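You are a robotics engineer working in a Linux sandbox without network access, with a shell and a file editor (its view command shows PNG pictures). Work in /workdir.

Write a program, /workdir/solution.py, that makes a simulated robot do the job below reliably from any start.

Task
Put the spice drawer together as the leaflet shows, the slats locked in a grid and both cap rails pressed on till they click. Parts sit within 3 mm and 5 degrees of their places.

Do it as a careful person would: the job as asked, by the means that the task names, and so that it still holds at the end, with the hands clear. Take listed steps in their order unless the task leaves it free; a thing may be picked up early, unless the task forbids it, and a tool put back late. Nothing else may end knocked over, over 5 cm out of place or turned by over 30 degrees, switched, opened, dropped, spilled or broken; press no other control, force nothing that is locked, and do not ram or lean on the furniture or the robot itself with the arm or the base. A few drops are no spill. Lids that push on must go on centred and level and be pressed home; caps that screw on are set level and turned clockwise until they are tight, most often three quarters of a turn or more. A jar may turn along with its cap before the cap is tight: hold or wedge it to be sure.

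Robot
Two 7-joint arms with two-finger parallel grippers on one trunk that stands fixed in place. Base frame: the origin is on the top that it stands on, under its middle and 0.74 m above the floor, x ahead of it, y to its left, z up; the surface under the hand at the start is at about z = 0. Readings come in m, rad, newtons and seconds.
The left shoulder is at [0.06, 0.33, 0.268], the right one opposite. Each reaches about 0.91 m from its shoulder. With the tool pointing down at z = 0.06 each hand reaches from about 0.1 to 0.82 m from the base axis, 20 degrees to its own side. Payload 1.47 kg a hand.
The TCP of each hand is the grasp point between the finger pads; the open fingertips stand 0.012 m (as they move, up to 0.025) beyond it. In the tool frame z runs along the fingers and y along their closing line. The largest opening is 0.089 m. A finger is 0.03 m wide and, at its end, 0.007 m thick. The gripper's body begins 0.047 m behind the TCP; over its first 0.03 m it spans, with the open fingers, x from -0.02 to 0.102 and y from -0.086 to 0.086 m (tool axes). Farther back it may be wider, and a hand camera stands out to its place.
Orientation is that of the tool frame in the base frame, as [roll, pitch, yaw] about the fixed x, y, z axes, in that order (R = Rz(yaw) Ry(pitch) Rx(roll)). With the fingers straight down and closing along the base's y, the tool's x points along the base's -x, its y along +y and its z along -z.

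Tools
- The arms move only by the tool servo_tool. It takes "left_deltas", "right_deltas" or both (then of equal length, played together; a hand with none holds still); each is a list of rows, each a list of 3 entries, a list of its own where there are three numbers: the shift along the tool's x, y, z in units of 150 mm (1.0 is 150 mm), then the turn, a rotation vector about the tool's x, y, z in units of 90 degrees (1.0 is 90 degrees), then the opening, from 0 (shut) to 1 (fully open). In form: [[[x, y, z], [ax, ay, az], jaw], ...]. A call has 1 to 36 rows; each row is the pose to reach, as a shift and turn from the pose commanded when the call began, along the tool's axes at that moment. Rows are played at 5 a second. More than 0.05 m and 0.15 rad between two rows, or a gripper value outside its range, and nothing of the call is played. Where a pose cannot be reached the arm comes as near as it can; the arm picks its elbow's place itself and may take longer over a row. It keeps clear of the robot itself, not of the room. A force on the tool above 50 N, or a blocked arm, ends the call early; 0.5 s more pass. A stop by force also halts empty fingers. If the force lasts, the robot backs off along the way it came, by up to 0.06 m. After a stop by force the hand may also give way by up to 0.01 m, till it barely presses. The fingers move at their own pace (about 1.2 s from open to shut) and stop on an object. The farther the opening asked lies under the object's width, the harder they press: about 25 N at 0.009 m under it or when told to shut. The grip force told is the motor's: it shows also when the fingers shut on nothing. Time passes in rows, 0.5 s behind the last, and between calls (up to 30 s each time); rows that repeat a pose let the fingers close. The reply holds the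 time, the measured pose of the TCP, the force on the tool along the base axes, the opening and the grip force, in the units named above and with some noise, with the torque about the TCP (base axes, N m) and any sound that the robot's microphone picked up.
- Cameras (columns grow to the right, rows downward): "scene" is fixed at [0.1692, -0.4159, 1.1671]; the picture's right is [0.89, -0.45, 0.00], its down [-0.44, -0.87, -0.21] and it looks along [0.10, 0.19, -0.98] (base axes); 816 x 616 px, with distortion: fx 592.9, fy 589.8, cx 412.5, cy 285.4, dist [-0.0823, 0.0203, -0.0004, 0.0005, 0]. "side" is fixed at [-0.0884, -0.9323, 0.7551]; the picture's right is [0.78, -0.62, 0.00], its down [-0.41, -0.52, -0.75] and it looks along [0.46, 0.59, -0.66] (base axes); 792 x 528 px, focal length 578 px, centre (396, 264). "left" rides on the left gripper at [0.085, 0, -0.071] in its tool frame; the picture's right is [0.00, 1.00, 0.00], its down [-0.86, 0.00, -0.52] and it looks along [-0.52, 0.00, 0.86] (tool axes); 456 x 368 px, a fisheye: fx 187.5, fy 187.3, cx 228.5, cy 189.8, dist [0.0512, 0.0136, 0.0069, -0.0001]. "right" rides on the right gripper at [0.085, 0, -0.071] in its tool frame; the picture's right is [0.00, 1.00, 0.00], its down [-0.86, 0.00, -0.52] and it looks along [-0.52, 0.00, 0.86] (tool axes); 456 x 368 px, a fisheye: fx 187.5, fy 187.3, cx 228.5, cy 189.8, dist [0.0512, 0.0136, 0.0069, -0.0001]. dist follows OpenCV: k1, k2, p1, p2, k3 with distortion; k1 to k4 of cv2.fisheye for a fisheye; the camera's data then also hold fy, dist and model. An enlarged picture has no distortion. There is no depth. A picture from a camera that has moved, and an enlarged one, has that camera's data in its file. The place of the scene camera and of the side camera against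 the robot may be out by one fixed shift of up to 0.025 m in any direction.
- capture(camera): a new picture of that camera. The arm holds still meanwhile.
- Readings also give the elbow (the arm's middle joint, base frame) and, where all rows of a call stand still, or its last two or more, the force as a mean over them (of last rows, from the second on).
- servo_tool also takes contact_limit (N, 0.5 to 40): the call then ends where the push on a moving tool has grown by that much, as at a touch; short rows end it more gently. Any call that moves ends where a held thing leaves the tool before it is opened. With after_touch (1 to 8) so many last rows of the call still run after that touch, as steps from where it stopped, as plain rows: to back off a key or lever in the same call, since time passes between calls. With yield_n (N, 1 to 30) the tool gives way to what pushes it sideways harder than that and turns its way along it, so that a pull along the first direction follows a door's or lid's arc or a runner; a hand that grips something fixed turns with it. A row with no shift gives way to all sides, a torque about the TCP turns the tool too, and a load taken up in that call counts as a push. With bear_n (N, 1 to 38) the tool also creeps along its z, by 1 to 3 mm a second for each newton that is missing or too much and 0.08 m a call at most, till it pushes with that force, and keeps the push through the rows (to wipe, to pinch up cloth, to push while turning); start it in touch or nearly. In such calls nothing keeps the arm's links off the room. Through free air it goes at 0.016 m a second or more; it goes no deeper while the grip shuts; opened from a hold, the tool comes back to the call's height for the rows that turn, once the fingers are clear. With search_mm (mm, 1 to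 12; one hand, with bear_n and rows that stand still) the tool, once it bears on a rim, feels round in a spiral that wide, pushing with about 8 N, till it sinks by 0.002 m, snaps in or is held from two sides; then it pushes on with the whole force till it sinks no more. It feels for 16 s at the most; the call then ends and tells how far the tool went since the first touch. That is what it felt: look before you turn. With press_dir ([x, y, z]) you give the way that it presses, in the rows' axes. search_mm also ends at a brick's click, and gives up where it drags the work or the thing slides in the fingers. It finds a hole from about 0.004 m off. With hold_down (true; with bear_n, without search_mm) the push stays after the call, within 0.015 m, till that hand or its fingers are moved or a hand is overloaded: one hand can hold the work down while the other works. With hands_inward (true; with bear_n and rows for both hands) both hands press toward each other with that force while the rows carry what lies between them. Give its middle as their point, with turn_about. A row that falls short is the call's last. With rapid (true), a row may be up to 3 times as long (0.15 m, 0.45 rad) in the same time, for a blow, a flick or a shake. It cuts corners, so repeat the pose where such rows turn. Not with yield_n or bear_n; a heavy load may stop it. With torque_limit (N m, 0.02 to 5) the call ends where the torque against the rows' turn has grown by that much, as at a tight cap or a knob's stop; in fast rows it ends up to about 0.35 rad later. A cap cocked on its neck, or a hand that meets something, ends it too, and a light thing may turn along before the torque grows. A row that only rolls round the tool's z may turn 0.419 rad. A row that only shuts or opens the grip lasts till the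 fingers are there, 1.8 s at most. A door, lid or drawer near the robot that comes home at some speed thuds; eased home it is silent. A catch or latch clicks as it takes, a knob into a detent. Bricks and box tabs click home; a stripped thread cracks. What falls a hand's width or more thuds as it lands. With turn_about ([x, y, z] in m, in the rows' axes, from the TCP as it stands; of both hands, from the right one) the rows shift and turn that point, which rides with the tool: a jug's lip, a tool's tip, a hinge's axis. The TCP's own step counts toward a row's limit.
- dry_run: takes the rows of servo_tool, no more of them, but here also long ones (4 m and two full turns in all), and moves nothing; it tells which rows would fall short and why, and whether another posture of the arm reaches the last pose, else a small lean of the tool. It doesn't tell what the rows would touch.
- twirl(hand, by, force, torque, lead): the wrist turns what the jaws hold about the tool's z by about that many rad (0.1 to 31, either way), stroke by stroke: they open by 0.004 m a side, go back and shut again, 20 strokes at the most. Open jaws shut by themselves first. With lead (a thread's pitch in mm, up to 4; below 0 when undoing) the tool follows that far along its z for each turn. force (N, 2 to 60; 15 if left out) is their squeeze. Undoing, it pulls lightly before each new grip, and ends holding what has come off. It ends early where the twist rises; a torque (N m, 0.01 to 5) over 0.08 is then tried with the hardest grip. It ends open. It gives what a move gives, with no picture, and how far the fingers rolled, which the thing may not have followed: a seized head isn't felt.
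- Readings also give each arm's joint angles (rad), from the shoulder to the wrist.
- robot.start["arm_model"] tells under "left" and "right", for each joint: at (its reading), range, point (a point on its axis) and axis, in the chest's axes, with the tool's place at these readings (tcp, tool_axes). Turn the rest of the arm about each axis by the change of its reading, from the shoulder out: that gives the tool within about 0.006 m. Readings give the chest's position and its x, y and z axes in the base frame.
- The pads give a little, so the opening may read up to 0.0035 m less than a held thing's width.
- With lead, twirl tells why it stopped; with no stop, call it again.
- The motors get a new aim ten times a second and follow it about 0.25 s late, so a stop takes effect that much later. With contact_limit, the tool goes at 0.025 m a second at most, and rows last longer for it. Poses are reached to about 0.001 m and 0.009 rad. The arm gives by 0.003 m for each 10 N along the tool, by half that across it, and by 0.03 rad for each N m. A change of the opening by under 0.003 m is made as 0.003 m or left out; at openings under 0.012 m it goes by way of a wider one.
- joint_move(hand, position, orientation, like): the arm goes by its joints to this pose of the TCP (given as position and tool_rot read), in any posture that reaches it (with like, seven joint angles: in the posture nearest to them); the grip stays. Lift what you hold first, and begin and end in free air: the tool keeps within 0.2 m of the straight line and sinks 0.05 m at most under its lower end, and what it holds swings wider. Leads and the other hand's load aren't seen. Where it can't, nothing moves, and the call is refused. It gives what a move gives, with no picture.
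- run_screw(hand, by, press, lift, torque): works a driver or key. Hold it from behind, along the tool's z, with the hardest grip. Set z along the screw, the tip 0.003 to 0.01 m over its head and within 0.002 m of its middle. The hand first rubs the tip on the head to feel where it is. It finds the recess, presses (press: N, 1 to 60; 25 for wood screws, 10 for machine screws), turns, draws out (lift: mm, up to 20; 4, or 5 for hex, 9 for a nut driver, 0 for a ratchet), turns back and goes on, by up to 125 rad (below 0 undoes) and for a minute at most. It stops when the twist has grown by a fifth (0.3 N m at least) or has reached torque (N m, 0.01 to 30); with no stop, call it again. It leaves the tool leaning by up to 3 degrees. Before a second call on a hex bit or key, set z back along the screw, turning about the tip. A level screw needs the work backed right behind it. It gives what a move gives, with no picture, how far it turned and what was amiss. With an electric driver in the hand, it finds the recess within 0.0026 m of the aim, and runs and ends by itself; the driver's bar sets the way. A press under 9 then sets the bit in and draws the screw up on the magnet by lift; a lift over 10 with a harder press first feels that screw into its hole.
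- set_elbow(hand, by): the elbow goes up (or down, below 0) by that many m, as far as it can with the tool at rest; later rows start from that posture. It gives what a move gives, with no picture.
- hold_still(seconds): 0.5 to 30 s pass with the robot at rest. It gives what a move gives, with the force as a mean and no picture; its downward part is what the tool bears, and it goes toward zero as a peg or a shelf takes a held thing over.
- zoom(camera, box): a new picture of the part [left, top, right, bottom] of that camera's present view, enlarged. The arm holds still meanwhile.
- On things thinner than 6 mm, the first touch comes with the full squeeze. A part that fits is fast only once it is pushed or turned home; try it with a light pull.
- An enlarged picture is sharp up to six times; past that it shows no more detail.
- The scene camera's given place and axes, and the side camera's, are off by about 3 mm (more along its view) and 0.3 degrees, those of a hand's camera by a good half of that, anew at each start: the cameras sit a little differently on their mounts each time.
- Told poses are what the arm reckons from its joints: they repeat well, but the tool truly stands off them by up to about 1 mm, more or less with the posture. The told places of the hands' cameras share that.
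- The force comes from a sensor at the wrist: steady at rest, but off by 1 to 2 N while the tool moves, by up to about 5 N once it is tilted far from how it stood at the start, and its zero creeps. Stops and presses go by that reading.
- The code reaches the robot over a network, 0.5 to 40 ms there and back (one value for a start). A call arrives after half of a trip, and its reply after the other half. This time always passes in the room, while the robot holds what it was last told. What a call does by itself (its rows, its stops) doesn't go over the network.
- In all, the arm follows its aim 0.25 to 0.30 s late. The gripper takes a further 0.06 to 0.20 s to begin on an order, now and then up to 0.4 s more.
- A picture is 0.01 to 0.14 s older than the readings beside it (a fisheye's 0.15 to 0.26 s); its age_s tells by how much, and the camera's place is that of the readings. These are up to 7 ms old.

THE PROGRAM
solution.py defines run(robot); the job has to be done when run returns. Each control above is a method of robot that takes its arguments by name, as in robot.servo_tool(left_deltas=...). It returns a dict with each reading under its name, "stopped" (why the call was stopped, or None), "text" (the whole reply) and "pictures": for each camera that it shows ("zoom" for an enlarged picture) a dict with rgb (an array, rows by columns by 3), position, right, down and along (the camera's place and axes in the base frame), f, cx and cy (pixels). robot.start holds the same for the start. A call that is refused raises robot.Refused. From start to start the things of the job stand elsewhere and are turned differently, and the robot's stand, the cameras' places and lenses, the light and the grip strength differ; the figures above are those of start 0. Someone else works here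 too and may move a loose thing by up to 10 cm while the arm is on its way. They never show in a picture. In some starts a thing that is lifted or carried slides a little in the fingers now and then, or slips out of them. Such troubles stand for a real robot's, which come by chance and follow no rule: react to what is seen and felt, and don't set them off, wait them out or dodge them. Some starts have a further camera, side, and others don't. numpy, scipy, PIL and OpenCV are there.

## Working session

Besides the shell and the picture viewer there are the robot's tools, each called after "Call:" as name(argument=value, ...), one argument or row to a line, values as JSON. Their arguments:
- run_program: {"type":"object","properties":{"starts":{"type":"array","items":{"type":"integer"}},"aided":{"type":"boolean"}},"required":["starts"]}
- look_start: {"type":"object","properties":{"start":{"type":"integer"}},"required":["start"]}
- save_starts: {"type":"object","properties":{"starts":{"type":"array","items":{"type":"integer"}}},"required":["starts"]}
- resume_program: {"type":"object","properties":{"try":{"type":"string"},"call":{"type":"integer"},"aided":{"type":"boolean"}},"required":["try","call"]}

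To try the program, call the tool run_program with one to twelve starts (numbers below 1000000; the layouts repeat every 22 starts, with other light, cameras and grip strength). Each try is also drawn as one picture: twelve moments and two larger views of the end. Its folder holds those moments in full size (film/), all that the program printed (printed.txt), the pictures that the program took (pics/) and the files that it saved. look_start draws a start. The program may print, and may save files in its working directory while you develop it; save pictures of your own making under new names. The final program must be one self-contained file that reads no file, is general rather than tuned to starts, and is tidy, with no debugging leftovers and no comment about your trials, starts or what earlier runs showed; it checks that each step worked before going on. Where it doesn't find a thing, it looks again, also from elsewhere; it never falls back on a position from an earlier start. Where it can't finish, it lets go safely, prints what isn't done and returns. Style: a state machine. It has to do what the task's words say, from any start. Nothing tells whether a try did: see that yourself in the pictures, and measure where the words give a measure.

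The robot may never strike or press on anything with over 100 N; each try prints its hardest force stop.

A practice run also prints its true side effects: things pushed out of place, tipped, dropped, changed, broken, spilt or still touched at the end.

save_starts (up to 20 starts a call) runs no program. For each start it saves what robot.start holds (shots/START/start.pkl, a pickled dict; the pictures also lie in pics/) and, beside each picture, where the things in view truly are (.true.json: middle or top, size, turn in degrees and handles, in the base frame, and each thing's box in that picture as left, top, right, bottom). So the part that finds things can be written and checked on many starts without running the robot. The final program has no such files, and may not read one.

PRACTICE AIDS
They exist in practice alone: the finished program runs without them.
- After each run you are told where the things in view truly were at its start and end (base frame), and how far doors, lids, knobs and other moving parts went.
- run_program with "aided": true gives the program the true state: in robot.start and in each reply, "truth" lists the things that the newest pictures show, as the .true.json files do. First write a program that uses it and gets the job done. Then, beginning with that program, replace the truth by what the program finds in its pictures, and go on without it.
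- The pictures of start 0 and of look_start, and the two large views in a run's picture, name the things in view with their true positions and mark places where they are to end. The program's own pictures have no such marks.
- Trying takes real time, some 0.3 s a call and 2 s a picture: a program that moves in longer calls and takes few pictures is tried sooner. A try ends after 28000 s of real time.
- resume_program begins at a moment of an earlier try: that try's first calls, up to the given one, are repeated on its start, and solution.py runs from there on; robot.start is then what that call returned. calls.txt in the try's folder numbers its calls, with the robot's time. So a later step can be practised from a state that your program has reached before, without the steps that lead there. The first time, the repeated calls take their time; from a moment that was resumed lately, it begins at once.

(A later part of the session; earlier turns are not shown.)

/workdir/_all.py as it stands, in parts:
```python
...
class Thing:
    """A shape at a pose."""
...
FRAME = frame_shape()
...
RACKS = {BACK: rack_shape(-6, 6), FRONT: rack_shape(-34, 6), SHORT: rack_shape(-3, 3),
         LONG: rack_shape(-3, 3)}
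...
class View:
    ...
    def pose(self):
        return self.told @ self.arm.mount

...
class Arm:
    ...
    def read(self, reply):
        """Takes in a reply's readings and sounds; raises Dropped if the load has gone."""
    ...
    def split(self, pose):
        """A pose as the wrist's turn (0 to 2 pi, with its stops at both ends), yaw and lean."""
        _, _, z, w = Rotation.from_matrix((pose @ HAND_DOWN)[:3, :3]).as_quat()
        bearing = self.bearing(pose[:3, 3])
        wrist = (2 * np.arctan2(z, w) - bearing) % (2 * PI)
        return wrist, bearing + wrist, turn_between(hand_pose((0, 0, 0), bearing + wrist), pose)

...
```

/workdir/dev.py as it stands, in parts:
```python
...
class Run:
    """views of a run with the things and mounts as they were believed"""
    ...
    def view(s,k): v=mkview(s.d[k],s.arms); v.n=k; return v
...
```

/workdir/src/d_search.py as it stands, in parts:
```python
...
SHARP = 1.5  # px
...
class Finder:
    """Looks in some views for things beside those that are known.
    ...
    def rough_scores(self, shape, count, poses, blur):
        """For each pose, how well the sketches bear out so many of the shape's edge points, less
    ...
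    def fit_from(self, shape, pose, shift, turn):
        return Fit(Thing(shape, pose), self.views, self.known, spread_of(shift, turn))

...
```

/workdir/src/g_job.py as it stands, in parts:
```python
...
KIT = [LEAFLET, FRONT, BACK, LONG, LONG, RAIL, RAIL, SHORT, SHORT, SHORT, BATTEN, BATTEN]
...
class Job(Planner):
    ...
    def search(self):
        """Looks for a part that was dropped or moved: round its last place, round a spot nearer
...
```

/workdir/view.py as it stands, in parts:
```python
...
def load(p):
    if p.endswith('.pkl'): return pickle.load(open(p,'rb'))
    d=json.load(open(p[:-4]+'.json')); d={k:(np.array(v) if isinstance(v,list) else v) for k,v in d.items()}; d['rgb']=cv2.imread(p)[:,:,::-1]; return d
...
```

```bash
cd /workdir && cat t41.py && cat tail_drop.py && cat tail_dev.py
```

```text
from dev import *
import re
lines_in_space=lambda *a: []
import dev; dev.lines_in_space=lambda *a: []
shapes=[FRAME,*KIT,*RACKS.values()]
def things_of(S): return [Thing(next(s for s in shapes if s.name==n and (n!='rack' or np.allclose(s.boxes,b))),p) for n,p,b in S['things']]
out=[]
for run in sorted(sum((glob.glob(f'runs/{p}_*') for p in sys.argv[1:]),[])):
    L=open(run+'/log.txt').read().splitlines(); S=pickle.load(open(run+'/states.pkl','rb')); R=Run(run)
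    heads=[i for i,l in enumerate(L) if re.match('[A-Z]',l)]
    for k,s in enumerate(S[:-1]):
        if s['state']!='SEARCH' or S[k+1]['state'] not in ('LOCATE','VERIFY'): continue
        m=re.search(r' v(\d+)-(\d+) ',' '.join(L[heads[k]:heads[k+1]]))
        if not m: continue
        views=[R.view(n) for n in range(int(m.group(1)),int(m.group(2))+1)]
        T=things_of(S[k+1]); part=T[S[k+1]['part']]; known=[t for t in T if t is not part]
        F=Finder(views,known,part.pose); f=F.fit_from(part.shape,part.pose,1,0.01)
        nov=F.rough_scores(part.shape,200,f.pose[None],SHARP)[0]
        seq=[x['state'][:3].lower() for x in S[k+1:k+5]]
        ok=(seq[:2]==['loc','pic'] and seq[2] in('ali','han','res')) or seq[:2]==['ver','cho'] or seq[:3]==['loc','loc','pic']
        out.append((nov,ok,run[5:],heads[k]+1,part.shape.name,f.support,f.end_support,show(part.pose),' '.join(seq)))
pickle.dump(out,open('t41.pkl','wb'))
out.sort(key=lambda r:r[0])
print(len(out),sum(r[1] for r in out))
for r in out[:48]: print('%5.0f %d %s:%d %s %.2f %.2f %s %s'%r)


# ================= forced drops (development only)
_move = Bench.move
_DROPPED = set()
def _move2(self, arm, goal):
    if not (_CTX['state'] == 'align' and arm.held and self.step.name not in _DROPPED and self.step.shape in DROP_SHAPES):
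        return _move(self, arm, goal)
    _DROPPED.add(self.step.name)
    rng = _CTX.setdefault('rng', np.random.default_rng(SEED + int(arm.robot.start['pictures']['left']['rgb'].sum())))
    def go(path):
        del arm.go
        cut = int(rng.integers(1, (len(path) if rng.random() < 0.5 else min(7, len(path))) + 1))
        arm.go(path[:cut]); _log('    FORCED DROP', cut, len(path), _show(arm.held.pose))
        arm.held, arm.opening = None, arm.width + 0.012
        arm.play(path[cut:cut + 3] + [path[min(cut + 2, len(path) - 1)]] * 4)
        raise Dropped
    arm.go = go
    _move(self, arm, goal)
Bench.move = _move2
_choose3 = Job.choose
Job.choose = lambda j: State.FINISH if 9 - len(j.steps) >= STOP_AFTER else _choose3(j)
STOP_AFTER = 99


# ================= development hooks
import pickle, time
_LOG = open('log.txt', 'w'); _VIEWS = []; _T0 = time.process_time(); _CTX = {'state': '', 't': 0}
np.set_printoptions(precision=4, suppress=True, linewidth=170)
def _show(p): return '(%.1f %.1f %.1f | %.2f %.2f %.2f)' % (*(p[:3, 3] * 1000), *Rotation.from_matrix(p[:3, :3]).as_euler('xyz', degrees=True))
def _log(*a): print(*a, file=_LOG, flush=True)
def _pack(things): return [(t.shape.name, t.pose, t.shape.boxes) for t in things if t.shape]
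_look = Arm.look
def _look2(self, *a, **k):
    v = _look(self, *a, **k); v.n = len(_VIEWS); j = _CTX['job']
    _VIEWS.append(dict(tag=_CTX['state'], arm=self.name, told=v.told, focal=v.focal, centre=v.centre, rgb=v.image.astype(np.uint8), gripper=v.gripper, mount=self.mount, things=_pack(j.things()), truth=_CTX.get('truth'), held=self.held and (self.held.shape.name, self.hold)))
    if _CTX.get('truth') and j.part and _CTX['state'] not in ('survey', 'calibrate'):
        t = min(_CTX['truth'], key=lambda t: np.linalg.norm(t['centre'] - j.part.middle))
        _log('    truth', t['name'], t['centre'], t['yaw'], t['tilt'], t['foot_top_z'], 'believed', j.part.middle)
    return v
Arm.look = _look2
_read = Arm.read
def _read2(self, reply):
    _CTX['t'] = reply.get('time_s', 0); self.reply = reply
    x = [l for l in reply.get('text', '').splitlines() if not l.startswith(('left_', 'right_', 'chest', 'time', 'stops so far', 'head pan')) and 'joints allow a turn' not in l and 'as much as was asked' not in l and 'picture' not in l]
    if x and _CTX['state']: _log('    !', self.name, ' / '.join(x)[:300])
    _read(self, reply)
Arm.read = _read2
_play = Arm.play
def _play2(self, path, **o):
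    r = _play(self, path, **o)
    if not r and not o: _log('    short', self.name, len(path), _show(self.pose), 'of', _show(path[-1]), 'q', self.reply.get(self.name + '_joint angles'), self.stopped[:150])
    return r
Arm.play = _play2
_can = Arm.can_reach
def _can2(self, poses):
    r = _can(self, poses)
    if not r: _log('    no reach', self.name, [_show(p) for p in poses])
    return r
Arm.can_reach = _can2
_fit = Fit.__init__
def _fit2(self, thing, views, others, spread, *a, **k):
    _fit(self, thing, views, others, spread, *a, **k)
    if _CTX['state'] != 'calibrate':
        pv = pose_of(k.get('pivot', thing.shape.middle))
        _log('    fit', thing.shape.name, 'v%d-%d' % (views[0].n, views[-1].n), _show(self.pose), 'step', np.round(step_between(thing.pose @ pv, self.pose @ pv) * 1000, 1), 'sup %.2f end %.2f n %d ev %.0f' % (self.support, self.end_support, self.seen, self.evidence))
Fit.__init__ = _fit2
_feel = Arm.feel
def _feel2(self, goal, force):
    r = _feel(self, goal, force); j = _CTX['job']
    if _CTX['state'] in ('insert', 'press', 'dislodge'):
        _log('      feel', r, _show(self.held.pose if self.held else self.pose), np.round(self.load, 2))
    return r
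Arm.feel = _feel2
_misfit = Bench.misfit
def _misfit2(self, part, step):
    r = _misfit(self, part, step); _log('      misfit', np.round(r * 1000, 1)); return r
Bench.misfit = _misfit2
_STATES, _RESUME = [], None
def _state_of(j, state):
    T = j.things()
    if j.part is not None and j.part not in T: T = T + [j.part]
    return dict(state=state, things=_pack(T), fitted=[(T.index(p), x) for p, x in j.fitted.items()], done=9 - len(j.steps), part=j.part and T.index(j.part), source=j.trail,
                arm=j.arm and j.arms.index(j.arm), grasp=j.grasp and tuple(j.grasp)[:6], flip=j.flip,
                arms=[dict(mount=a.mount, held=bool(a.held), hold=a.hold, clicks=a.clicks, opening=a.opening) for a in j.arms])
def _resumed(j):
    S, j.survey = _RESUME, _survey.__get__(j)
    shapes = [FRAME, *KIT, *RACKS.values()]
    T = [Thing(next(s for s in shapes if s.name == n and (n != 'rack' or np.allclose(s.boxes, b))), p) for n, p, b in S['things']]
    j.frame, j.parts = T[0], [t for t in T[1:] if t.shape in (*RACKS, RAIL, LEAFLET)]
    j.fixtures = [t for t in T[1:] if t not in j.parts]
    j.fitted, j.steps, j.part = {T[i]: x for i, x in S['fitted']}, STEPS[S['done']:], S['part'] and T[S['part']]
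    j.trail, j.flip, j.grasp = S['source'], S['flip'], S['grasp'] and Grasp(*S['grasp'])
    j.arm = None if S['arm'] is None else j.arms[S['arm']]
    for a, s in zip(j.arms, S['arms']):
        a.mount, a.hold, a.clicks, a.opening, a.held = s['mount'], s['hold'], s['clicks'], s['opening'], j.part if s['held'] else None
    return State[S['state']]
def _wrap(name):
    f = getattr(Job, name)
    def g(self):
        _CTX['state'] = name; _CTX['job'] = self; _CTX.setdefault('seq', []).append(name)
        _STATES.append(_state_of(self, name.upper()))
        _log('%s [%s] call %d t=%.0f cpu=%.0f' % (name.upper(), self.steps[0].name if self.steps else '', _CTX['calls'], _CTX['t'], time.process_time() - _T0))
        try: return f(self)
        except (Dropped, Blocked) as e:
            _log('    **', type(e).__name__, [_show(a.pose) for a in self.arms]); _CTX['seq'].append(type(e).__name__.upper()); raise
        finally:
            if name == 'calibrate': _log('    mounts', [_show(a.mount) for a in self.arms], _show(self.frame.pose))
            if name in ('pick', 'hand_over') and self.grasp: _log('    grasp', self.arm.name, 'q', self.grasp.quarter, 'along %.0f open %.0f w %.1f' % (self.grasp.along * 1000, self.grasp.opening * 1000, self.arm.width * 1000), _show(self.grasp.pose))
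    setattr(Job, name, g)
for _s in State: _wrap(_s.name.lower())
_run, _survey = run, Job.survey
Job.survey = lambda j: _resumed(j) if _RESUME else _survey(j)
_choose = Job.choose
Job.choose = lambda j: State.FINISH if _RESUME and 9 - len(j.steps) >= _RESUME['done'] + _CTX.get('more', 1) else _choose(j)
class _Robot:
    def __init__(s, r): s._r = r
    def __getattr__(s, k):
        f = getattr(s._r, k)
        if k in ('start', 'Refused'): return f
        def g(**kw):
            _CTX['calls'] += 1
            try: r = f(**kw)
            except s._r.Refused as e:
                _log('    refused', k, str(e)[:200]); raise
            if k == 'dry_run' and 'every row is in reach' not in r['text']: _log('    dry:', r['text'][:400].replace('\n', ' / '))
            if r.get('truth'): _CTX['truth'] = r['truth']
            return r
        return g
def run(robot):
    _CTX['calls'] = 0
    if _RESUME:
        robot.start['pictures'] = {n: robot.capture(camera=n)['pictures'][n] for n in ('left', 'right')}
        _CTX['calls'] = _RESUME['call'] + 2
    try: _run(_Robot(robot))
    finally:
        pickle.dump(_VIEWS, open('data.pkl', 'wb')); pickle.dump(_STATES, open('states.pkl', 'wb'))
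        c = Counter(_CTX['seq']); base = dict(survey=1, calibrate=1, identify=1, choose=10, locate=9, pick=9, align=9, insert=9, verify=9, press=2, inspect=1, finish=1)
        print('extra', {k: v - base.get(k, 0) for k, v in c.items() if v != base.get(k, 0)}, 't=%.0f cpu=%.0f' % (_CTX['t'], time.process_time() - _T0))
```

```bash
cd /workdir && cat src/c_vision.py src/b_shapes.py
```

```text
# ---------------------------------------------------------------- pictures and edge fitting

EDGE_CONTRAST = 0.02  # the slope of brightness, against brightness, at which an edge counts half
DARK = 30  # added to brightness, so that the grain in dark parts does not pass for edges
BENEFIT = 0.04  # the support that a fit may lack and still be preferred for its plainer pose


def spread_of(shift_mm, turn):
    return np.concatenate([np.broadcast_to(shift_mm, 3) * MM, np.broadcast_to(turn, 3)])


class View:
    """An enlarged picture of a hand's camera; it follows that camera's calibration."""

    def __init__(self, picture, arm):
        self.arm = arm
        self.told = np.eye(4)
        self.told[:3] = np.transpose([picture[k] for k in ("right", "down", "along", "position")])
        self.told[:3, :3] = Rotation.from_matrix(self.told[:3, :3]).as_matrix()
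        self.focal = float(picture["f"])
        self.centre = np.array([picture["cx"], picture["cy"]]) - 0.5
        self.image = picture["rgb"].astype(np.float32)
        self.size = np.array(self.image.shape[1::-1])
        self.gripper = arm.pose, np.concatenate([finger_boxes(arm.width), PALM])

    @property
    def pose(self):
        return self.told @ self.arm.mount

    def project(self, points):
        """Pixels and depths of points of the base frame."""
        pose = self.pose
        local = (points - pose[:3, 3]) @ pose[:3, :3]
        depth = np.maximum(local[..., 2], 1e-3)
        return self.centre + self.focal * local[..., :2] / depth[..., None], depth

    def rays(self, pixels):
        """The rays through pixels, of depth one."""
        flat = (pixels - self.centre) / self.focal
        return np.concatenate([flat, np.ones_like(flat[..., :1])], axis=-1) @ self.pose[:3, :3].T

    def inside(self, pixels, margin=4):
        return ((pixels > margin) & (pixels < self.size - 1 - margin)).all(axis=-1)

    def visible(self, thing, others):
        """Indices of the thing's edge points that this view shows."""
        shape, eye = thing.shape, self.pose[:3, 3]
        points = apply(thing.pose, shape.points + 0.25 * MM * shape.outward)
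        rays = points - eye
        sideways = np.abs((unit(rays) * (shape.tangents @ thing.pose[:3, :3].T)).sum(axis=1)) < 0.95
        chosen = np.nonzero(self.inside(self.project(points)[0]) & sideways)[0]
        chosen = chosen[Solid(thing.placed).first_hit(eye, rays[chosen])[0] > 1]
        hit = solid_of(others, self.gripper).first_hit(eye, rays[chosen])[0]
        return chosen[hit > 1 - 2 * MM / np.linalg.norm(rays[chosen], axis=1)]

    @cached_property
    def segments(self):
        """The picture's straight edges, as pairs of pixels."""
        grey = np.clip(112 * np.log(1 + self.image / DARK).mean(axis=2), 0, 255).astype(np.uint8)
        found = cv2.createLineSegmentDetector(cv2.LSD_REFINE_STD, 0.8, 0.6, 1.0).detect(grey)[0]
        found = np.zeros((0, 2, 2)) if found is None else found.reshape(-1, 2, 2).astype(float)
        return found[np.linalg.norm(found[:, 1] - found[:, 0], axis=1) > 7]

    def edges_near(self, pixels, along, stretch, reach, count=4):
        """Offsets (px, along the normal) and strengths (0 to 1) of the edges near each pixel."""
        normal = along[:, ::-1] * (-1, 1)
        steps = np.arange(-reach - 3, reach + 4)
        sweep = np.linspace(-0.5, 0.5, 7)[:, None] * (stretch[:, None] * along)[:, None]
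        grid = pixels[:, None, None] + steps[:, None, None] * normal[:, None, None] + sweep[:, None]
        grid = grid.reshape(len(pixels), -1, 2).astype(np.float32)
        strip = cv2.remap(self.image, grid, None, cv2.INTER_LINEAR, borderMode=cv2.BORDER_REPLICATE)
        strip = strip.reshape(len(pixels), len(steps), -1, 3).mean(axis=2)
        slope = (2 * (strip[:, 3:-1] - strip[:, 1:-3]) + strip[:, 4:] - strip[:, :-4]) / 8
        slope = np.sqrt((slope ** 2).mean(axis=2))
        before, here, after = slope[:, :-2], slope[:, 1:-1], slope[:, 2:]
        peak = (here >= before) & (here > after)
        offset = steps[3:-3] + 0.5 * (before - after) / np.minimum(before - 2 * here + after, -1e-9)
        faint = EDGE_CONTRAST * (strip[:, 3:-3].mean(axis=2) + DARK)
        strength = np.where(peak, here ** 2 / (here ** 2 + faint ** 2), 0)
        best = np.argsort(-strength * (1 - 0.3 * np.abs(steps[3:-3]) / reach), axis=1)[:, :count]
        return (np.take_along_axis(np.where(peak, offset, 0), best, 1),
                np.take_along_axis(strength, best, 1))


class Match:
    """A thing's visible edge points, each with the edges that the views show near it.

    Offsets are in metres at the point's depth. A step is a shift and a turn of the thing in its
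    own axes, about the pivot; slopes tells how a step moves each point across its edge.
    """

    def __init__(self, thing, views, others, spread, pivot):
        shape, turn = thing.shape, thing.pose[:3, :3]
        rows = [(np.zeros((0, 6)), np.zeros((0, 4)), np.zeros((0, 4)), np.zeros(0),
                 np.zeros(0, int), np.zeros(0, int))]
        for number, view in enumerate(views):
            index = view.visible(thing, others)
            if len(index) == 0:
                continue
            points = apply(thing.pose, shape.points[index])
            pixels, depth = view.project(points)
            ahead = view.project(points + 3 * MM * shape.tangents[index] @ turn.T)[0] - pixels
            along, pixel_size = unit(ahead), depth / view.focal
            normal = along[:, ::-1] * (-1, 1)
            lean = -((pixels - view.centre) * normal).sum(axis=1) / view.focal
            across = np.column_stack([normal, lean]) @ view.pose[:3, :3].T @ turn
            slopes = np.hstack([across, np.cross(shape.points[index] - pivot, across)])
            reach = (2.5 * np.linalg.norm(slopes * spread, axis=1) + MM) / pixel_size
            stretch = np.clip(np.linalg.norm(ahead, axis=1), 4, 14)
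            offsets, strengths = view.edges_near(pixels, along, stretch,
                                                 int(np.clip(reach.max(), 4, 90)))
            rows.append((slopes, offsets * pixel_size[:, None], strengths,
                         np.hypot(0.3 * MM, 0.6 * pixel_size), index, np.full(len(index), number)))
        (self.slopes, self.offsets, self.strengths, self.blur, self.index,
         self.view) = map(np.concatenate, zip(*rows))
        self.crosswise = shape.tangents[self.index, 0] == 0

    def agreement(self, step, slack):
        """How well each point meets each of its edges after a step."""
        miss = self.offsets - (self.slopes @ step)[:, None]
        return self.strengths * np.exp(-0.5 * miss ** 2 / (self.blur ** 2 + slack ** 2)[:, None])

    def best_of(self, steps, slack, spread):
        """The step, of many, that a sample of the points agrees with best."""
        stride = 1 + len(self.blur) // 500
        moves = (steps @ self.slopes[::stride].T).astype(np.float32)
        blur = (2 * (self.blur[::stride] ** 2 + slack ** 2)).astype(np.float32)
        agreement = np.zeros_like(moves)
        for offsets, strengths in zip(*(a[::stride].T.astype(np.float32)
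                                        for a in (self.offsets, self.strengths))):
            misses = (offsets - moves) ** 2 / blur
            np.maximum(agreement, strengths / (1 + misses / 2) ** 2, out=agreement)
        unlikely = 0.5 * ((steps / spread) ** 2).sum(axis=1)
        return steps[np.argmax(stride * agreement.sum(axis=1) - unlikely)]

    def pull(self, step, slack):
        """Each point's wanted offset and its weight, for a least squares step."""
        agreement = self.agreement(step, slack)
        best = agreement.argmax(axis=1)[:, None]
        weight = np.take_along_axis(agreement, best, 1)[:, 0] / (self.blur ** 2 + slack ** 2)
        return np.take_along_axis(self.offsets, best, 1)[:, 0], weight


class Fit:
    """The pose of a thing that agrees best with the views, within a spread about its pose.

    spread holds the doubt in the shift along and the turn about the thing's own axes. support
    is the share of its visible edges that the views show, end_support that of its cross edges;
    cov is the doubt that is left, as a covariance.
    """

    def __init__(self, thing, views, others, spread, pivot=None):
        spread = np.asarray(spread, float)
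        pivot = thing.shape.middle if pivot is None else pivot
        self.pose, self.support, self.end_support, self.seen = thing.pose, 0.0, 0.0, 0
        self.cov, taken = np.diag(spread ** 2), np.zeros(6)
        for narrowing in (1.0, 0.3, 0.0):
            guess = Thing(thing.shape, self.pose)
            self.match = Match(guess, views, others, narrowing * spread, pivot)
            if len(self.match.blur) < 10:
                return
            step = self._search(spread, taken) if narrowing == 1 else np.zeros(6)
            step = self._polish(step, spread, taken, 0)
            taken += step
            self.pose = self.pose @ pose_of(pivot + step[:3], step[3:]) @ pose_of(-pivot)
        agreement = self.match.agreement(step, 0).max(axis=1)
        ends = agreement[self.match.crosswise]
        self.support, self.seen = agreement.mean(), len(agreement)
        self.end_support = ends.sum() / max(len(ends), 4)

    @property
    def good(self):
        return self.support > 0.42 and self.end_support > 0.3

    @property
    def sure(self):
        return self.support > 0.57 and self.end_support > 0.48

    @property
    def evidence(self):
        return self.seen * (self.support - 0.35)

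    def _search(self, spread, taken):
        """A step found by ever closer random trials and by scans along each axis."""
        match, random, step = self.match, np.random.default_rng(0), np.zeros(6)
        size = np.median(np.linalg.norm(match.slopes * spread, axis=1))
        for scale, count in ((1.2, 600), (0.4, 200), (0.15, 100)):
            trials = np.vstack([step, step + scale * spread * random.normal(size=(count, 6))])
            step = match.best_of(trials, 0.15 * scale * size, spread)
        step = self._polish(step, spread, taken, 0.1 * size)
        for axis in range(6):
            trials = np.tile(step, (62, 1))
            trials[1:, axis] = np.linspace(-2.5, 2.5, 61) * spread[axis]
            step = match.best_of(trials, 0.04 * size, spread)
        return step

    def _polish(self, step, spread, taken, slack):
        """The step after a few rounds of weighted least squares."""
        slopes = self.match.slopes
        for _ in range(6):
            wanted, weight = self.match.pull(step, slack)
            weighted = 0.2 * slopes.T * weight
            stiffness = weighted @ slopes + np.diag(spread ** -2.0)
            step = np.linalg.solve(stiffness, weighted @ wanted - taken / spread ** 2)
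        self.cov = np.linalg.inv(stiffness)
        return step


def fit_mounts(frame, views, others):
    """Finds how the cameras sit on the hands, and the frame's pose, from views all round it."""
    arms = list(dict.fromkeys(view.arm for view in views))
    pivot, wobble = frame.shape.middle, np.diag(spread_of(0.3, 0.001) ** 2)
    prior = np.concatenate([spread_of((5, 5, 0.3), (0.001, 0.001, 0.02))]
                           + [spread_of((1.5, 1.5, 3), 0.003)] * len(arms)) ** -2.0
    for spread in (spread_of(3, 0.006), spread_of(1, 0.003)):
        middle = frame.pose @ pose_of(pivot)
        stiffness = np.diag(prior)
        pull = -prior * np.concatenate([(0, 0, frame.pose[2, 3], 0, 0, 0)]
                                       + [step_between(np.eye(4), arm.mount) for arm in arms])
        for view in views:
            fit = Fit(frame, [view], others, spread)
            lever, first = transport(inverse(middle) @ view.pose), 6 + 6 * arms.index(view.arm)
            slopes = np.eye(6, len(prior))
            slopes[:, first:first + 6] = -lever
            weighted = slopes.T @ np.linalg.inv(fit.cov + lever @ wobble @ lever.T)
            stiffness += weighted @ slopes
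            pull += weighted @ step_between(middle, fit.pose @ pose_of(pivot))
        steps = [pose_of(*step) for step in np.linalg.solve(stiffness, pull).reshape(-1, 2, 3)]
        frame.pose = levelled(middle @ steps[0] @ pose_of(-pivot))
        for arm, step in zip(arms, steps[1:]):
            arm.mount = arm.mount @ step


# ---------------------------------------------------------------- the kit and the gripper (mm)

PANEL_AT = 105.0
SHORT_AT = (-67.5, 0.0, 67.5)
LONG_AT = (33.5, -33.5)
WALL_AT = 138.0
FLOOR_TOP, PANEL_TOP, WALL_TOP, RAIL_FOOT, RACK_FOOT = 8.0, 78.0, 90.0, 79.0, 5.0
LEAD_IN = 1.3


def between_slots(ends, slots, widen=0.0):
    """The ranges that are left between two ends by slots, each given as (middle, width)."""
    cuts = [middle + side * (width / 2 + widen) for middle, width in slots for side in (-1, 1)]
    cuts = sorted(cuts + list(ends))
    return list(zip(cuts[::2], cuts[1::2]))


def slotted(half_length, slots, y, root, mouth):
    """A strip from height root to height mouth, cut by slots that widen at the mouth."""
    ends, neck = (-half_length, half_length), mouth - 3 * np.sign(mouth - root)
    return ([box(x, y, (root, neck)) for x in between_slots(ends, slots)]
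            + [box(x, y, (neck, mouth)) for x in between_slots(ends, slots, LEAD_IN)])


def frame_shape():
    grooves = [(side * PANEL_AT, 13) for side in (-1, 1)] + [(x, 7) for x in LONG_AT]
    boxes = [box((-120, 120), (-144, 144), (2, FLOOR_TOP))]
    mat_and_runners = [box((-135, 135), (-165, 165), (0, 2))]
    for side in (-1, 1):
        boxes += [box((-120, 120), (137 * side, 144 * side), (FLOOR_TOP, WALL_TOP))]
        boxes += slotted(120, grooves, (132 * side, 137 * side), FLOOR_TOP, WALL_TOP)
        mat_and_runners += [box((-112, 112), (144 * side, 150 * side), (25, 60))]
    return Shape("frame", boxes, box((-120, 120), (-144, 144), (2, WALL_TOP)), mat_and_runners, 7)


def rack_shape(low, high):
    """The two combs that hold a part upright, in the part's axes; low and high are its faces."""
    pieces = [((low - 21, high + 21), (-RACK_FOOT, 0)), ((low - 21, low - 0.5), (0, 18)),
              ((high + 0.5, high + 21), (0, 18))]
    boxes = [box((38 * side, 62 * side), y, z) for side in (-1, 1) for y, z in pieces]
    return Shape("rack", boxes, boxes[0])


SHORT_SLOTS = [(y, 7) for y in SHORT_AT]
PANEL = [box((-136, 136), (-6, 2), (0, 70))] + slotted(136, SHORT_SLOTS, (2, 6), 0, 70)
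FACE = box((-155, 155), (-34, -18), (0, 100))
FACING = ([box((-110, 110), (-18, -6), (0, 64)), box((-155, 155), (-32, -18), (0, 100))]
          + [box((-155, 155), (-34, -32), z) for z in ((0, 22), (78, 100))]
          + [box((125 * side, 155 * side), (-34, -32), (22, 78)) for side in (-1, 1)])
KNOB = box((-13, 13), (-50, -34), (37, 63))

FRAME = frame_shape()
BACK = Shape("back panel", PANEL, box((-136, 136), (-6, 6), (0, 70)))
FRONT = Shape("front", PANEL + FACING, FACE, [KNOB], aside=0,
              handles=[box((-136, 136), (-18, 6), (0, 70)), KNOB])
SHORT = Shape("short slat", [box((-101.5, 101.5), (-3, 3), (0, 27))]
              + slotted(101.5, [(x, 7) for x in LONG_AT], (-3, 3), 27, 54),
              box((-101.5, 101.5), (-3, 3), (0, 54)))
LONG = Shape("long slat", [box((-136, 136), (-3, 3), (27, 54))]
             + slotted(136, SHORT_SLOTS, (-3, 3), 27, 0), box((-136, 136), (-3, 3), (0, 54)),
             lead=35)
RAIL = Shape("cap rail", [box((-120, 120), (-9, 9), (11, 14))]
             + [box((-120, 120), (6.2 * side, 9 * side), (0, 11)) for side in (-1, 1)],
             box((-120, 120), (-9, 9), (0, 14)), lead=10)
BAR = box((-80, 80), (-4, 4), (0, 21))
BATTEN = Shape("batten", [BAR], BAR)
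RACKS = {BACK: rack_shape(-6, 6), FRONT: rack_shape(-34, 6), SHORT: rack_shape(-3, 3),
         LONG: rack_shape(-3, 3)}
SHEET = box((-210, 210), (-1, 1), (0, 297))
LEAFLET = Shape("leaflet", [SHEET], SHEET, [box((-208, 208), (3, 40), (30, 240))], 6, roll=-0.51)
TABLE = Obstacle(np.eye(4), np.array([box((-500, 1200), (-1200, 1200), (-100, 0))]))
FARTHEST = 0.72  # no hand or load goes farther ahead of the base
BEYOND = Obstacle(pose_of((FARTHEST, 0, 0)), np.array([box((0, 200), (-1200, 1200), (0, 1200))]))
PILLAR = np.array([box((-65, 65), (-65, 65), (0, 380))])
UPPER_ARM = np.array([box((-55, 55), (-125, 125), (200, 340)),
                      box((-200, 65), (-90, 90), (340, 680))])

FULL_OPENING = 0.089
CAMERA = np.array([[0, -0.855, -0.519, 0.085],
                   [1, 0, 0, 0],
                   [0, -0.519, 0.855, -0.071],
                   [0, 0, 0, 1]])


def tip_reach(opening):
    """How far the fingertips stand beyond the TCP at an opening."""
    return np.interp(opening / MM, (0, 27, 55, 72, 89), (25, 24, 20.5, 17, 11.5)) * MM


def finger_boxes(opening):
    half, tip = opening / MM / 2, tip_reach(opening) / MM
    knuckle = 55 + 0.75 * half
    return np.array([piece for side in (-1, 1) for piece in (
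        box((-15.5, 15.5), (side * half, side * (half + 7)), (tip - 9, tip)),
        box((-15.5, 15.5), (side * half, side * (half + 13)), (tip - 40, tip - 9)),
        box((-15, 15), (side * (half + 3), side * (half + 24)), (tip - 72, tip - 38)),
        box((-9, 9), (side * (half + 10), side * knuckle), (tip - 100, tip - 54)))])


PALM = np.array([box((-26, 26), (-53, 53), (-100, -47)), box((-38, 38), (-53, 53), (-190, -100))])
HOUSING = np.array([box((26, 111), (-17, 17), (-130, -66)), box((-65, -26), (-20, 20), (-125, -80)),
                    box((-60, 60), (-60, 60), (-300, -190))])


def hand_boxes(opening):
    return np.concatenate([finger_boxes(opening), PALM, HOUSING])
```

```bash
cd /workdir && python - <<'E'
import pickle
out=pickle.load(open('t41.pkl','rb'))
out.sort(key=lambda r:r[0])
print(len(out),sum(r[1] for r in out))
for r in out[:36]: print('%5.0f %d %s:%d %s %.2f %.2f %s %s'%r)
E
```

```text
174 116
-1052 0 052_start18:151 cap rail 0.48 0.37 (314.6 -35.5 75.8 | 0.00 -0.00 -0.30) ver loc sea loc
 -448 1 048_start12:63 back panel 0.83 0.81 (581.2 -387.9 7.1 | 90.00 -0.47 91.67) loc pic han ali
 -421 0 048_start15:600 short slat 0.56 0.37 (299.1 14.7 23.5 | -90.00 0.35 179.44) loc dis loc pic
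 -102 0 052_start19:595 cap rail 0.54 0.51 (314.4 -37.2 81.1 | -90.00 -0.44 -0.23) loc dis sea loc
  -93 0 052_start19:447 cap rail 0.52 0.40 (316.1 -24.4 89.9 | 90.00 -1.23 0.26) ver loc sea loc
  -88 0 052_start18:316 cap rail 0.55 0.42 (314.5 -35.7 81.3 | 90.00 -0.14 179.92) loc dis sea loc
  -88 0 052_start19:786 cap rail 0.54 0.45 (314.2 -37.2 82.2 | -90.00 -1.01 -0.23) loc dis sea loc
  -85 0 052_start18:370 cap rail 0.55 0.33 (314.2 -35.8 81.4 | 90.00 -0.14 179.89) loc dis sea loc
  -85 0 052_start18:267 cap rail 0.56 0.35 (314.0 -35.7 81.2 | 90.00 -0.09 179.89) loc dis sea loc
  -84 0 052_start18:426 cap rail 0.55 0.31 (314.2 -35.6 81.4 | 90.00 -0.22 179.88) loc dis sea ver
  -81 0 052_start18:847 cap rail 0.67 0.42 (312.1 -35.1 82.7 | -89.99 -0.25 -0.06) loc dis sea loc
  -80 0 052_start18:915 cap rail 0.56 0.33 (314.4 -35.4 81.3 | 90.00 -0.08 179.90) loc dis fin
  -72 0 052_start18:215 cap rail 0.55 0.31 (313.9 -35.7 80.8 | -90.00 -0.01 -0.06) loc dis sea loc
  -70 0 052_start18:822 cap rail 0.58 0.58 (312.2 -35.9 81.9 | -90.00 0.46 -0.16) loc dis sea loc
  -69 0 052_start18:494 cap rail 0.46 0.39 (315.5 -21.8 81.4 | -90.00 -0.10 179.95) ver pre rec sea
  -66 1 048_start15:921 long slat 0.82 0.73 (380.9 -420.1 19.7 | -90.00 -0.27 12.63) loc pic han ali
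  -35 0 052_start18:567 cap rail 0.56 0.34 (315.5 -23.0 79.1 | -83.16 -0.13 179.81) ver pre ver loc
  -31 0 052_start19:694 cap rail 0.54 0.36 (196.6 -147.3 113.8 | 68.21 -0.09 -90.12) loc pic sea loc
   -4 0 052_start19:503 cap rail 0.55 0.37 (195.1 -146.4 113.6 | 77.54 0.04 -90.19) loc pic sea loc
   30 0 052_start18:655 cap rail 0.96 0.41 (146.4 -154.1 33.3 | 112.27 -9.51 86.03) loc dis sea loc
   52 0 048_start18:317 short slat 0.50 0.39 (322.2 9.9 37.3 | -130.34 -0.05 179.74) loc pic rec sea
   60 0 052_start13:297 cap rail 0.46 0.25 (331.2 -8.3 18.0 | -179.99 1.12 179.71) loc dis sea loc
   65 0 052_start19:356 cap rail 0.55 0.38 (371.6 -21.3 22.7 | 0.01 10.42 0.18) loc pic loc dis
   74 1 048_start11:200 short slat 0.48 0.41 (342.3 9.9 37.2 | -129.51 -0.28 179.91) loc loc pic han
   74 0 048_start18:209 short slat 0.58 0.43 (321.9 10.6 35.6 | -127.26 -0.28 179.71) loc pic rec sea
   77 0 048_start18:349 short slat 0.58 0.60 (322.0 -31.1 2.7 | 49.33 0.24 179.81) loc pic rec sea
   83 1 052_start19:895 cap rail 0.63 0.43 (377.5 -27.5 18.3 | -90.00 -0.56 -0.21) loc pic han ali
   89 0 048_start11:340 short slat 0.47 0.32 (387.8 274.0 63.8 | -143.13 -0.20 -33.37) loc pic sea sea
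   96 1 048_start12:214 short slat 0.66 0.50 (329.7 63.2 15.6 | 0.01 -0.02 -179.91) loc pic ali ins
  103 1 048_start18:413 short slat 0.55 0.58 (322.2 -31.0 2.3 | 49.58 0.01 179.78) loc pic res loc
  108 0 048_start18:263 short slat 0.55 0.57 (322.4 -30.9 3.2 | 49.40 0.52 179.80) loc pic rec sea
  111 0 046_start50:435 cap rail 0.69 0.52 (346.2 -345.1 12.6 | 90.00 0.36 0.45) loc dis loc pic
  112 0 046_start48:65 back panel 0.82 0.84 (314.3 32.1 22.8 | -62.18 0.15 -179.92) loc dis sea loc
  124 1 046_start50:40 back panel 0.89 0.85 (329.0 32.2 23.2 | -62.20 0.11 -179.98) loc pic han ali
  131 0 048_start18:371 short slat 0.60 0.61 (322.1 -31.2 2.6 | 49.65 -0.17 179.69) loc pic rec sea
  135 0 048_start18:296 short slat 0.61 0.65 (322.2 -31.2 2.6 | 49.66 0.19 179.76) loc pic rec sea
```

```bash
cd /workdir && python - <<'E'
import glob,re,collections,numpy as np
d=collections.defaultdict(list)
for run in glob.glob('runs/04[2-8]_*'):
    try: L=open(run+'/log.txt').read().splitlines()
    except: continue
    st=None
    for l in L:
        if re.match('[A-Z]',l): st=l.split()[0]
        m=re.match(r'    fit (.*?) v\d+.*sup ([\d.]+) end ([\d.]+)',l)
        if m and st in('INSPECT','VERIFY'): d[st,m.group(1)].append((float(m.group(2)),float(m.group(3))))
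for k,v in sorted(d.items()):
    v=np.array(v); print(k,len(v),np.percentile(v[:,0],[5,25,50,75,95]).round(2),np.percentile(v[:,1],[5,50,95]).round(2))
E
```

```text
('INSPECT', 'back panel') 32 [0.58 0.59 0.62 0.63 0.68] [0.47 0.53 0.57]
('INSPECT', 'cap rail') 64 [0.65 0.7  0.74 0.78 0.82] [0.51 0.64 0.77]
('INSPECT', 'front') 32 [0.68 0.69 0.7  0.71 0.72] [0.51 0.56 0.61]
('INSPECT', 'long slat') 64 [0.64 0.69 0.71 0.74 0.76] [0.36 0.52 0.69]
('INSPECT', 'short slat') 96 [0.5  0.55 0.62 0.67 0.73] [0.43 0.5  0.58]
('VERIFY', 'back panel') 60 [0.65 0.67 0.68 0.7  0.72] [0.48 0.53 0.58]
('VERIFY', 'cap rail') 66 [0.74 0.77 0.8  0.82 0.86] [0.56 0.7  0.83]
('VERIFY', 'frame') 145 [0.56 0.61 0.66 0.69 0.74] [0.51 0.6  0.71]
('VERIFY', 'front') 56 [0.61 0.63 0.66 0.68 0.72] [0.53 0.59 0.63]
('VERIFY', 'long slat') 68 [0.67 0.7  0.74 0.75 0.76] [0.25 0.54 0.73]
('VERIFY', 'short slat') 106 [0.57 0.63 0.68 0.7  0.75] [0.54 0.64 0.7 ]
```

```bash
cd /workdir && cat > t42.py <<'E'
from dev import *
import re
import dev; dev.lines_in_space=lambda *a: []
shapes=[FRAME,*KIT,*RACKS.values()]
def things_of(S): return [Thing(next(s for s in shapes if s.name==n and (n!='rack' or np.allclose(s.boxes,b))),p) for n,p,b in S['things']]
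for run in sorted(glob.glob('runs/042_*'))[:3]:
    L=open(run+'/log.txt').read().splitlines(); S=pickle.load(open(run+'/states.pkl','rb')); R=Run(run)
    heads=[i for i,l in enumerate(L) if re.match('[A-Z]',l)]
    row=[]
    for k,s in enumerate(S[:-1]):
        if s['state']!='VERIFY' or S[k+1]['state'] not in ('CHOOSE',): continue
        m=re.search(r' v(\d+)-(\d+) ',' '.join(L[heads[k]:heads[k+1]]))
        views=[R.view(n) for n in range(int(m.group(1)),int(m.group(2))+1)]
        T=things_of(S[k+1]); part=T[S[k+1]['part']]; known=[t for t in T if t is not part]
        F=Finder(views,known,part.pose); f=F.fit_from(part.shape,part.pose,1,0.01)
        row.append('%s %.2f %.0f'%(part.shape.name[:5],f.support,F.rough_scores(part.shape,200,f.pose[None],SHARP)[0]))
    print(run,row)
E
python t42.py
```

```text
runs/042_start37 ['back  0.71 78', 'front 0.63 59', 'short 0.79 83', 'short 0.75 105', 'short 0.69 106', 'long  0.71 -152', 'long  0.75 -137', 'cap r 0.85 -404', 'cap r 0.80 -440']
runs/042_start38 ['back  0.71 75', 'front 0.63 55', 'short 0.69 88', 'short 0.65 85', 'short 0.57 70', 'long  0.74 -81', 'long  0.74 -176', 'cap r 0.82 -365', 'cap r 0.71 -371']
runs/042_start39 ['back  0.65 73', 'front 0.64 55', 'short 0.64 81', 'short 0.59 88', 'short 0.57 76', 'long  0.75 -171', 'long  0.75 -109', 'cap r 0.84 -358', 'cap r 0.78 -440']
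```

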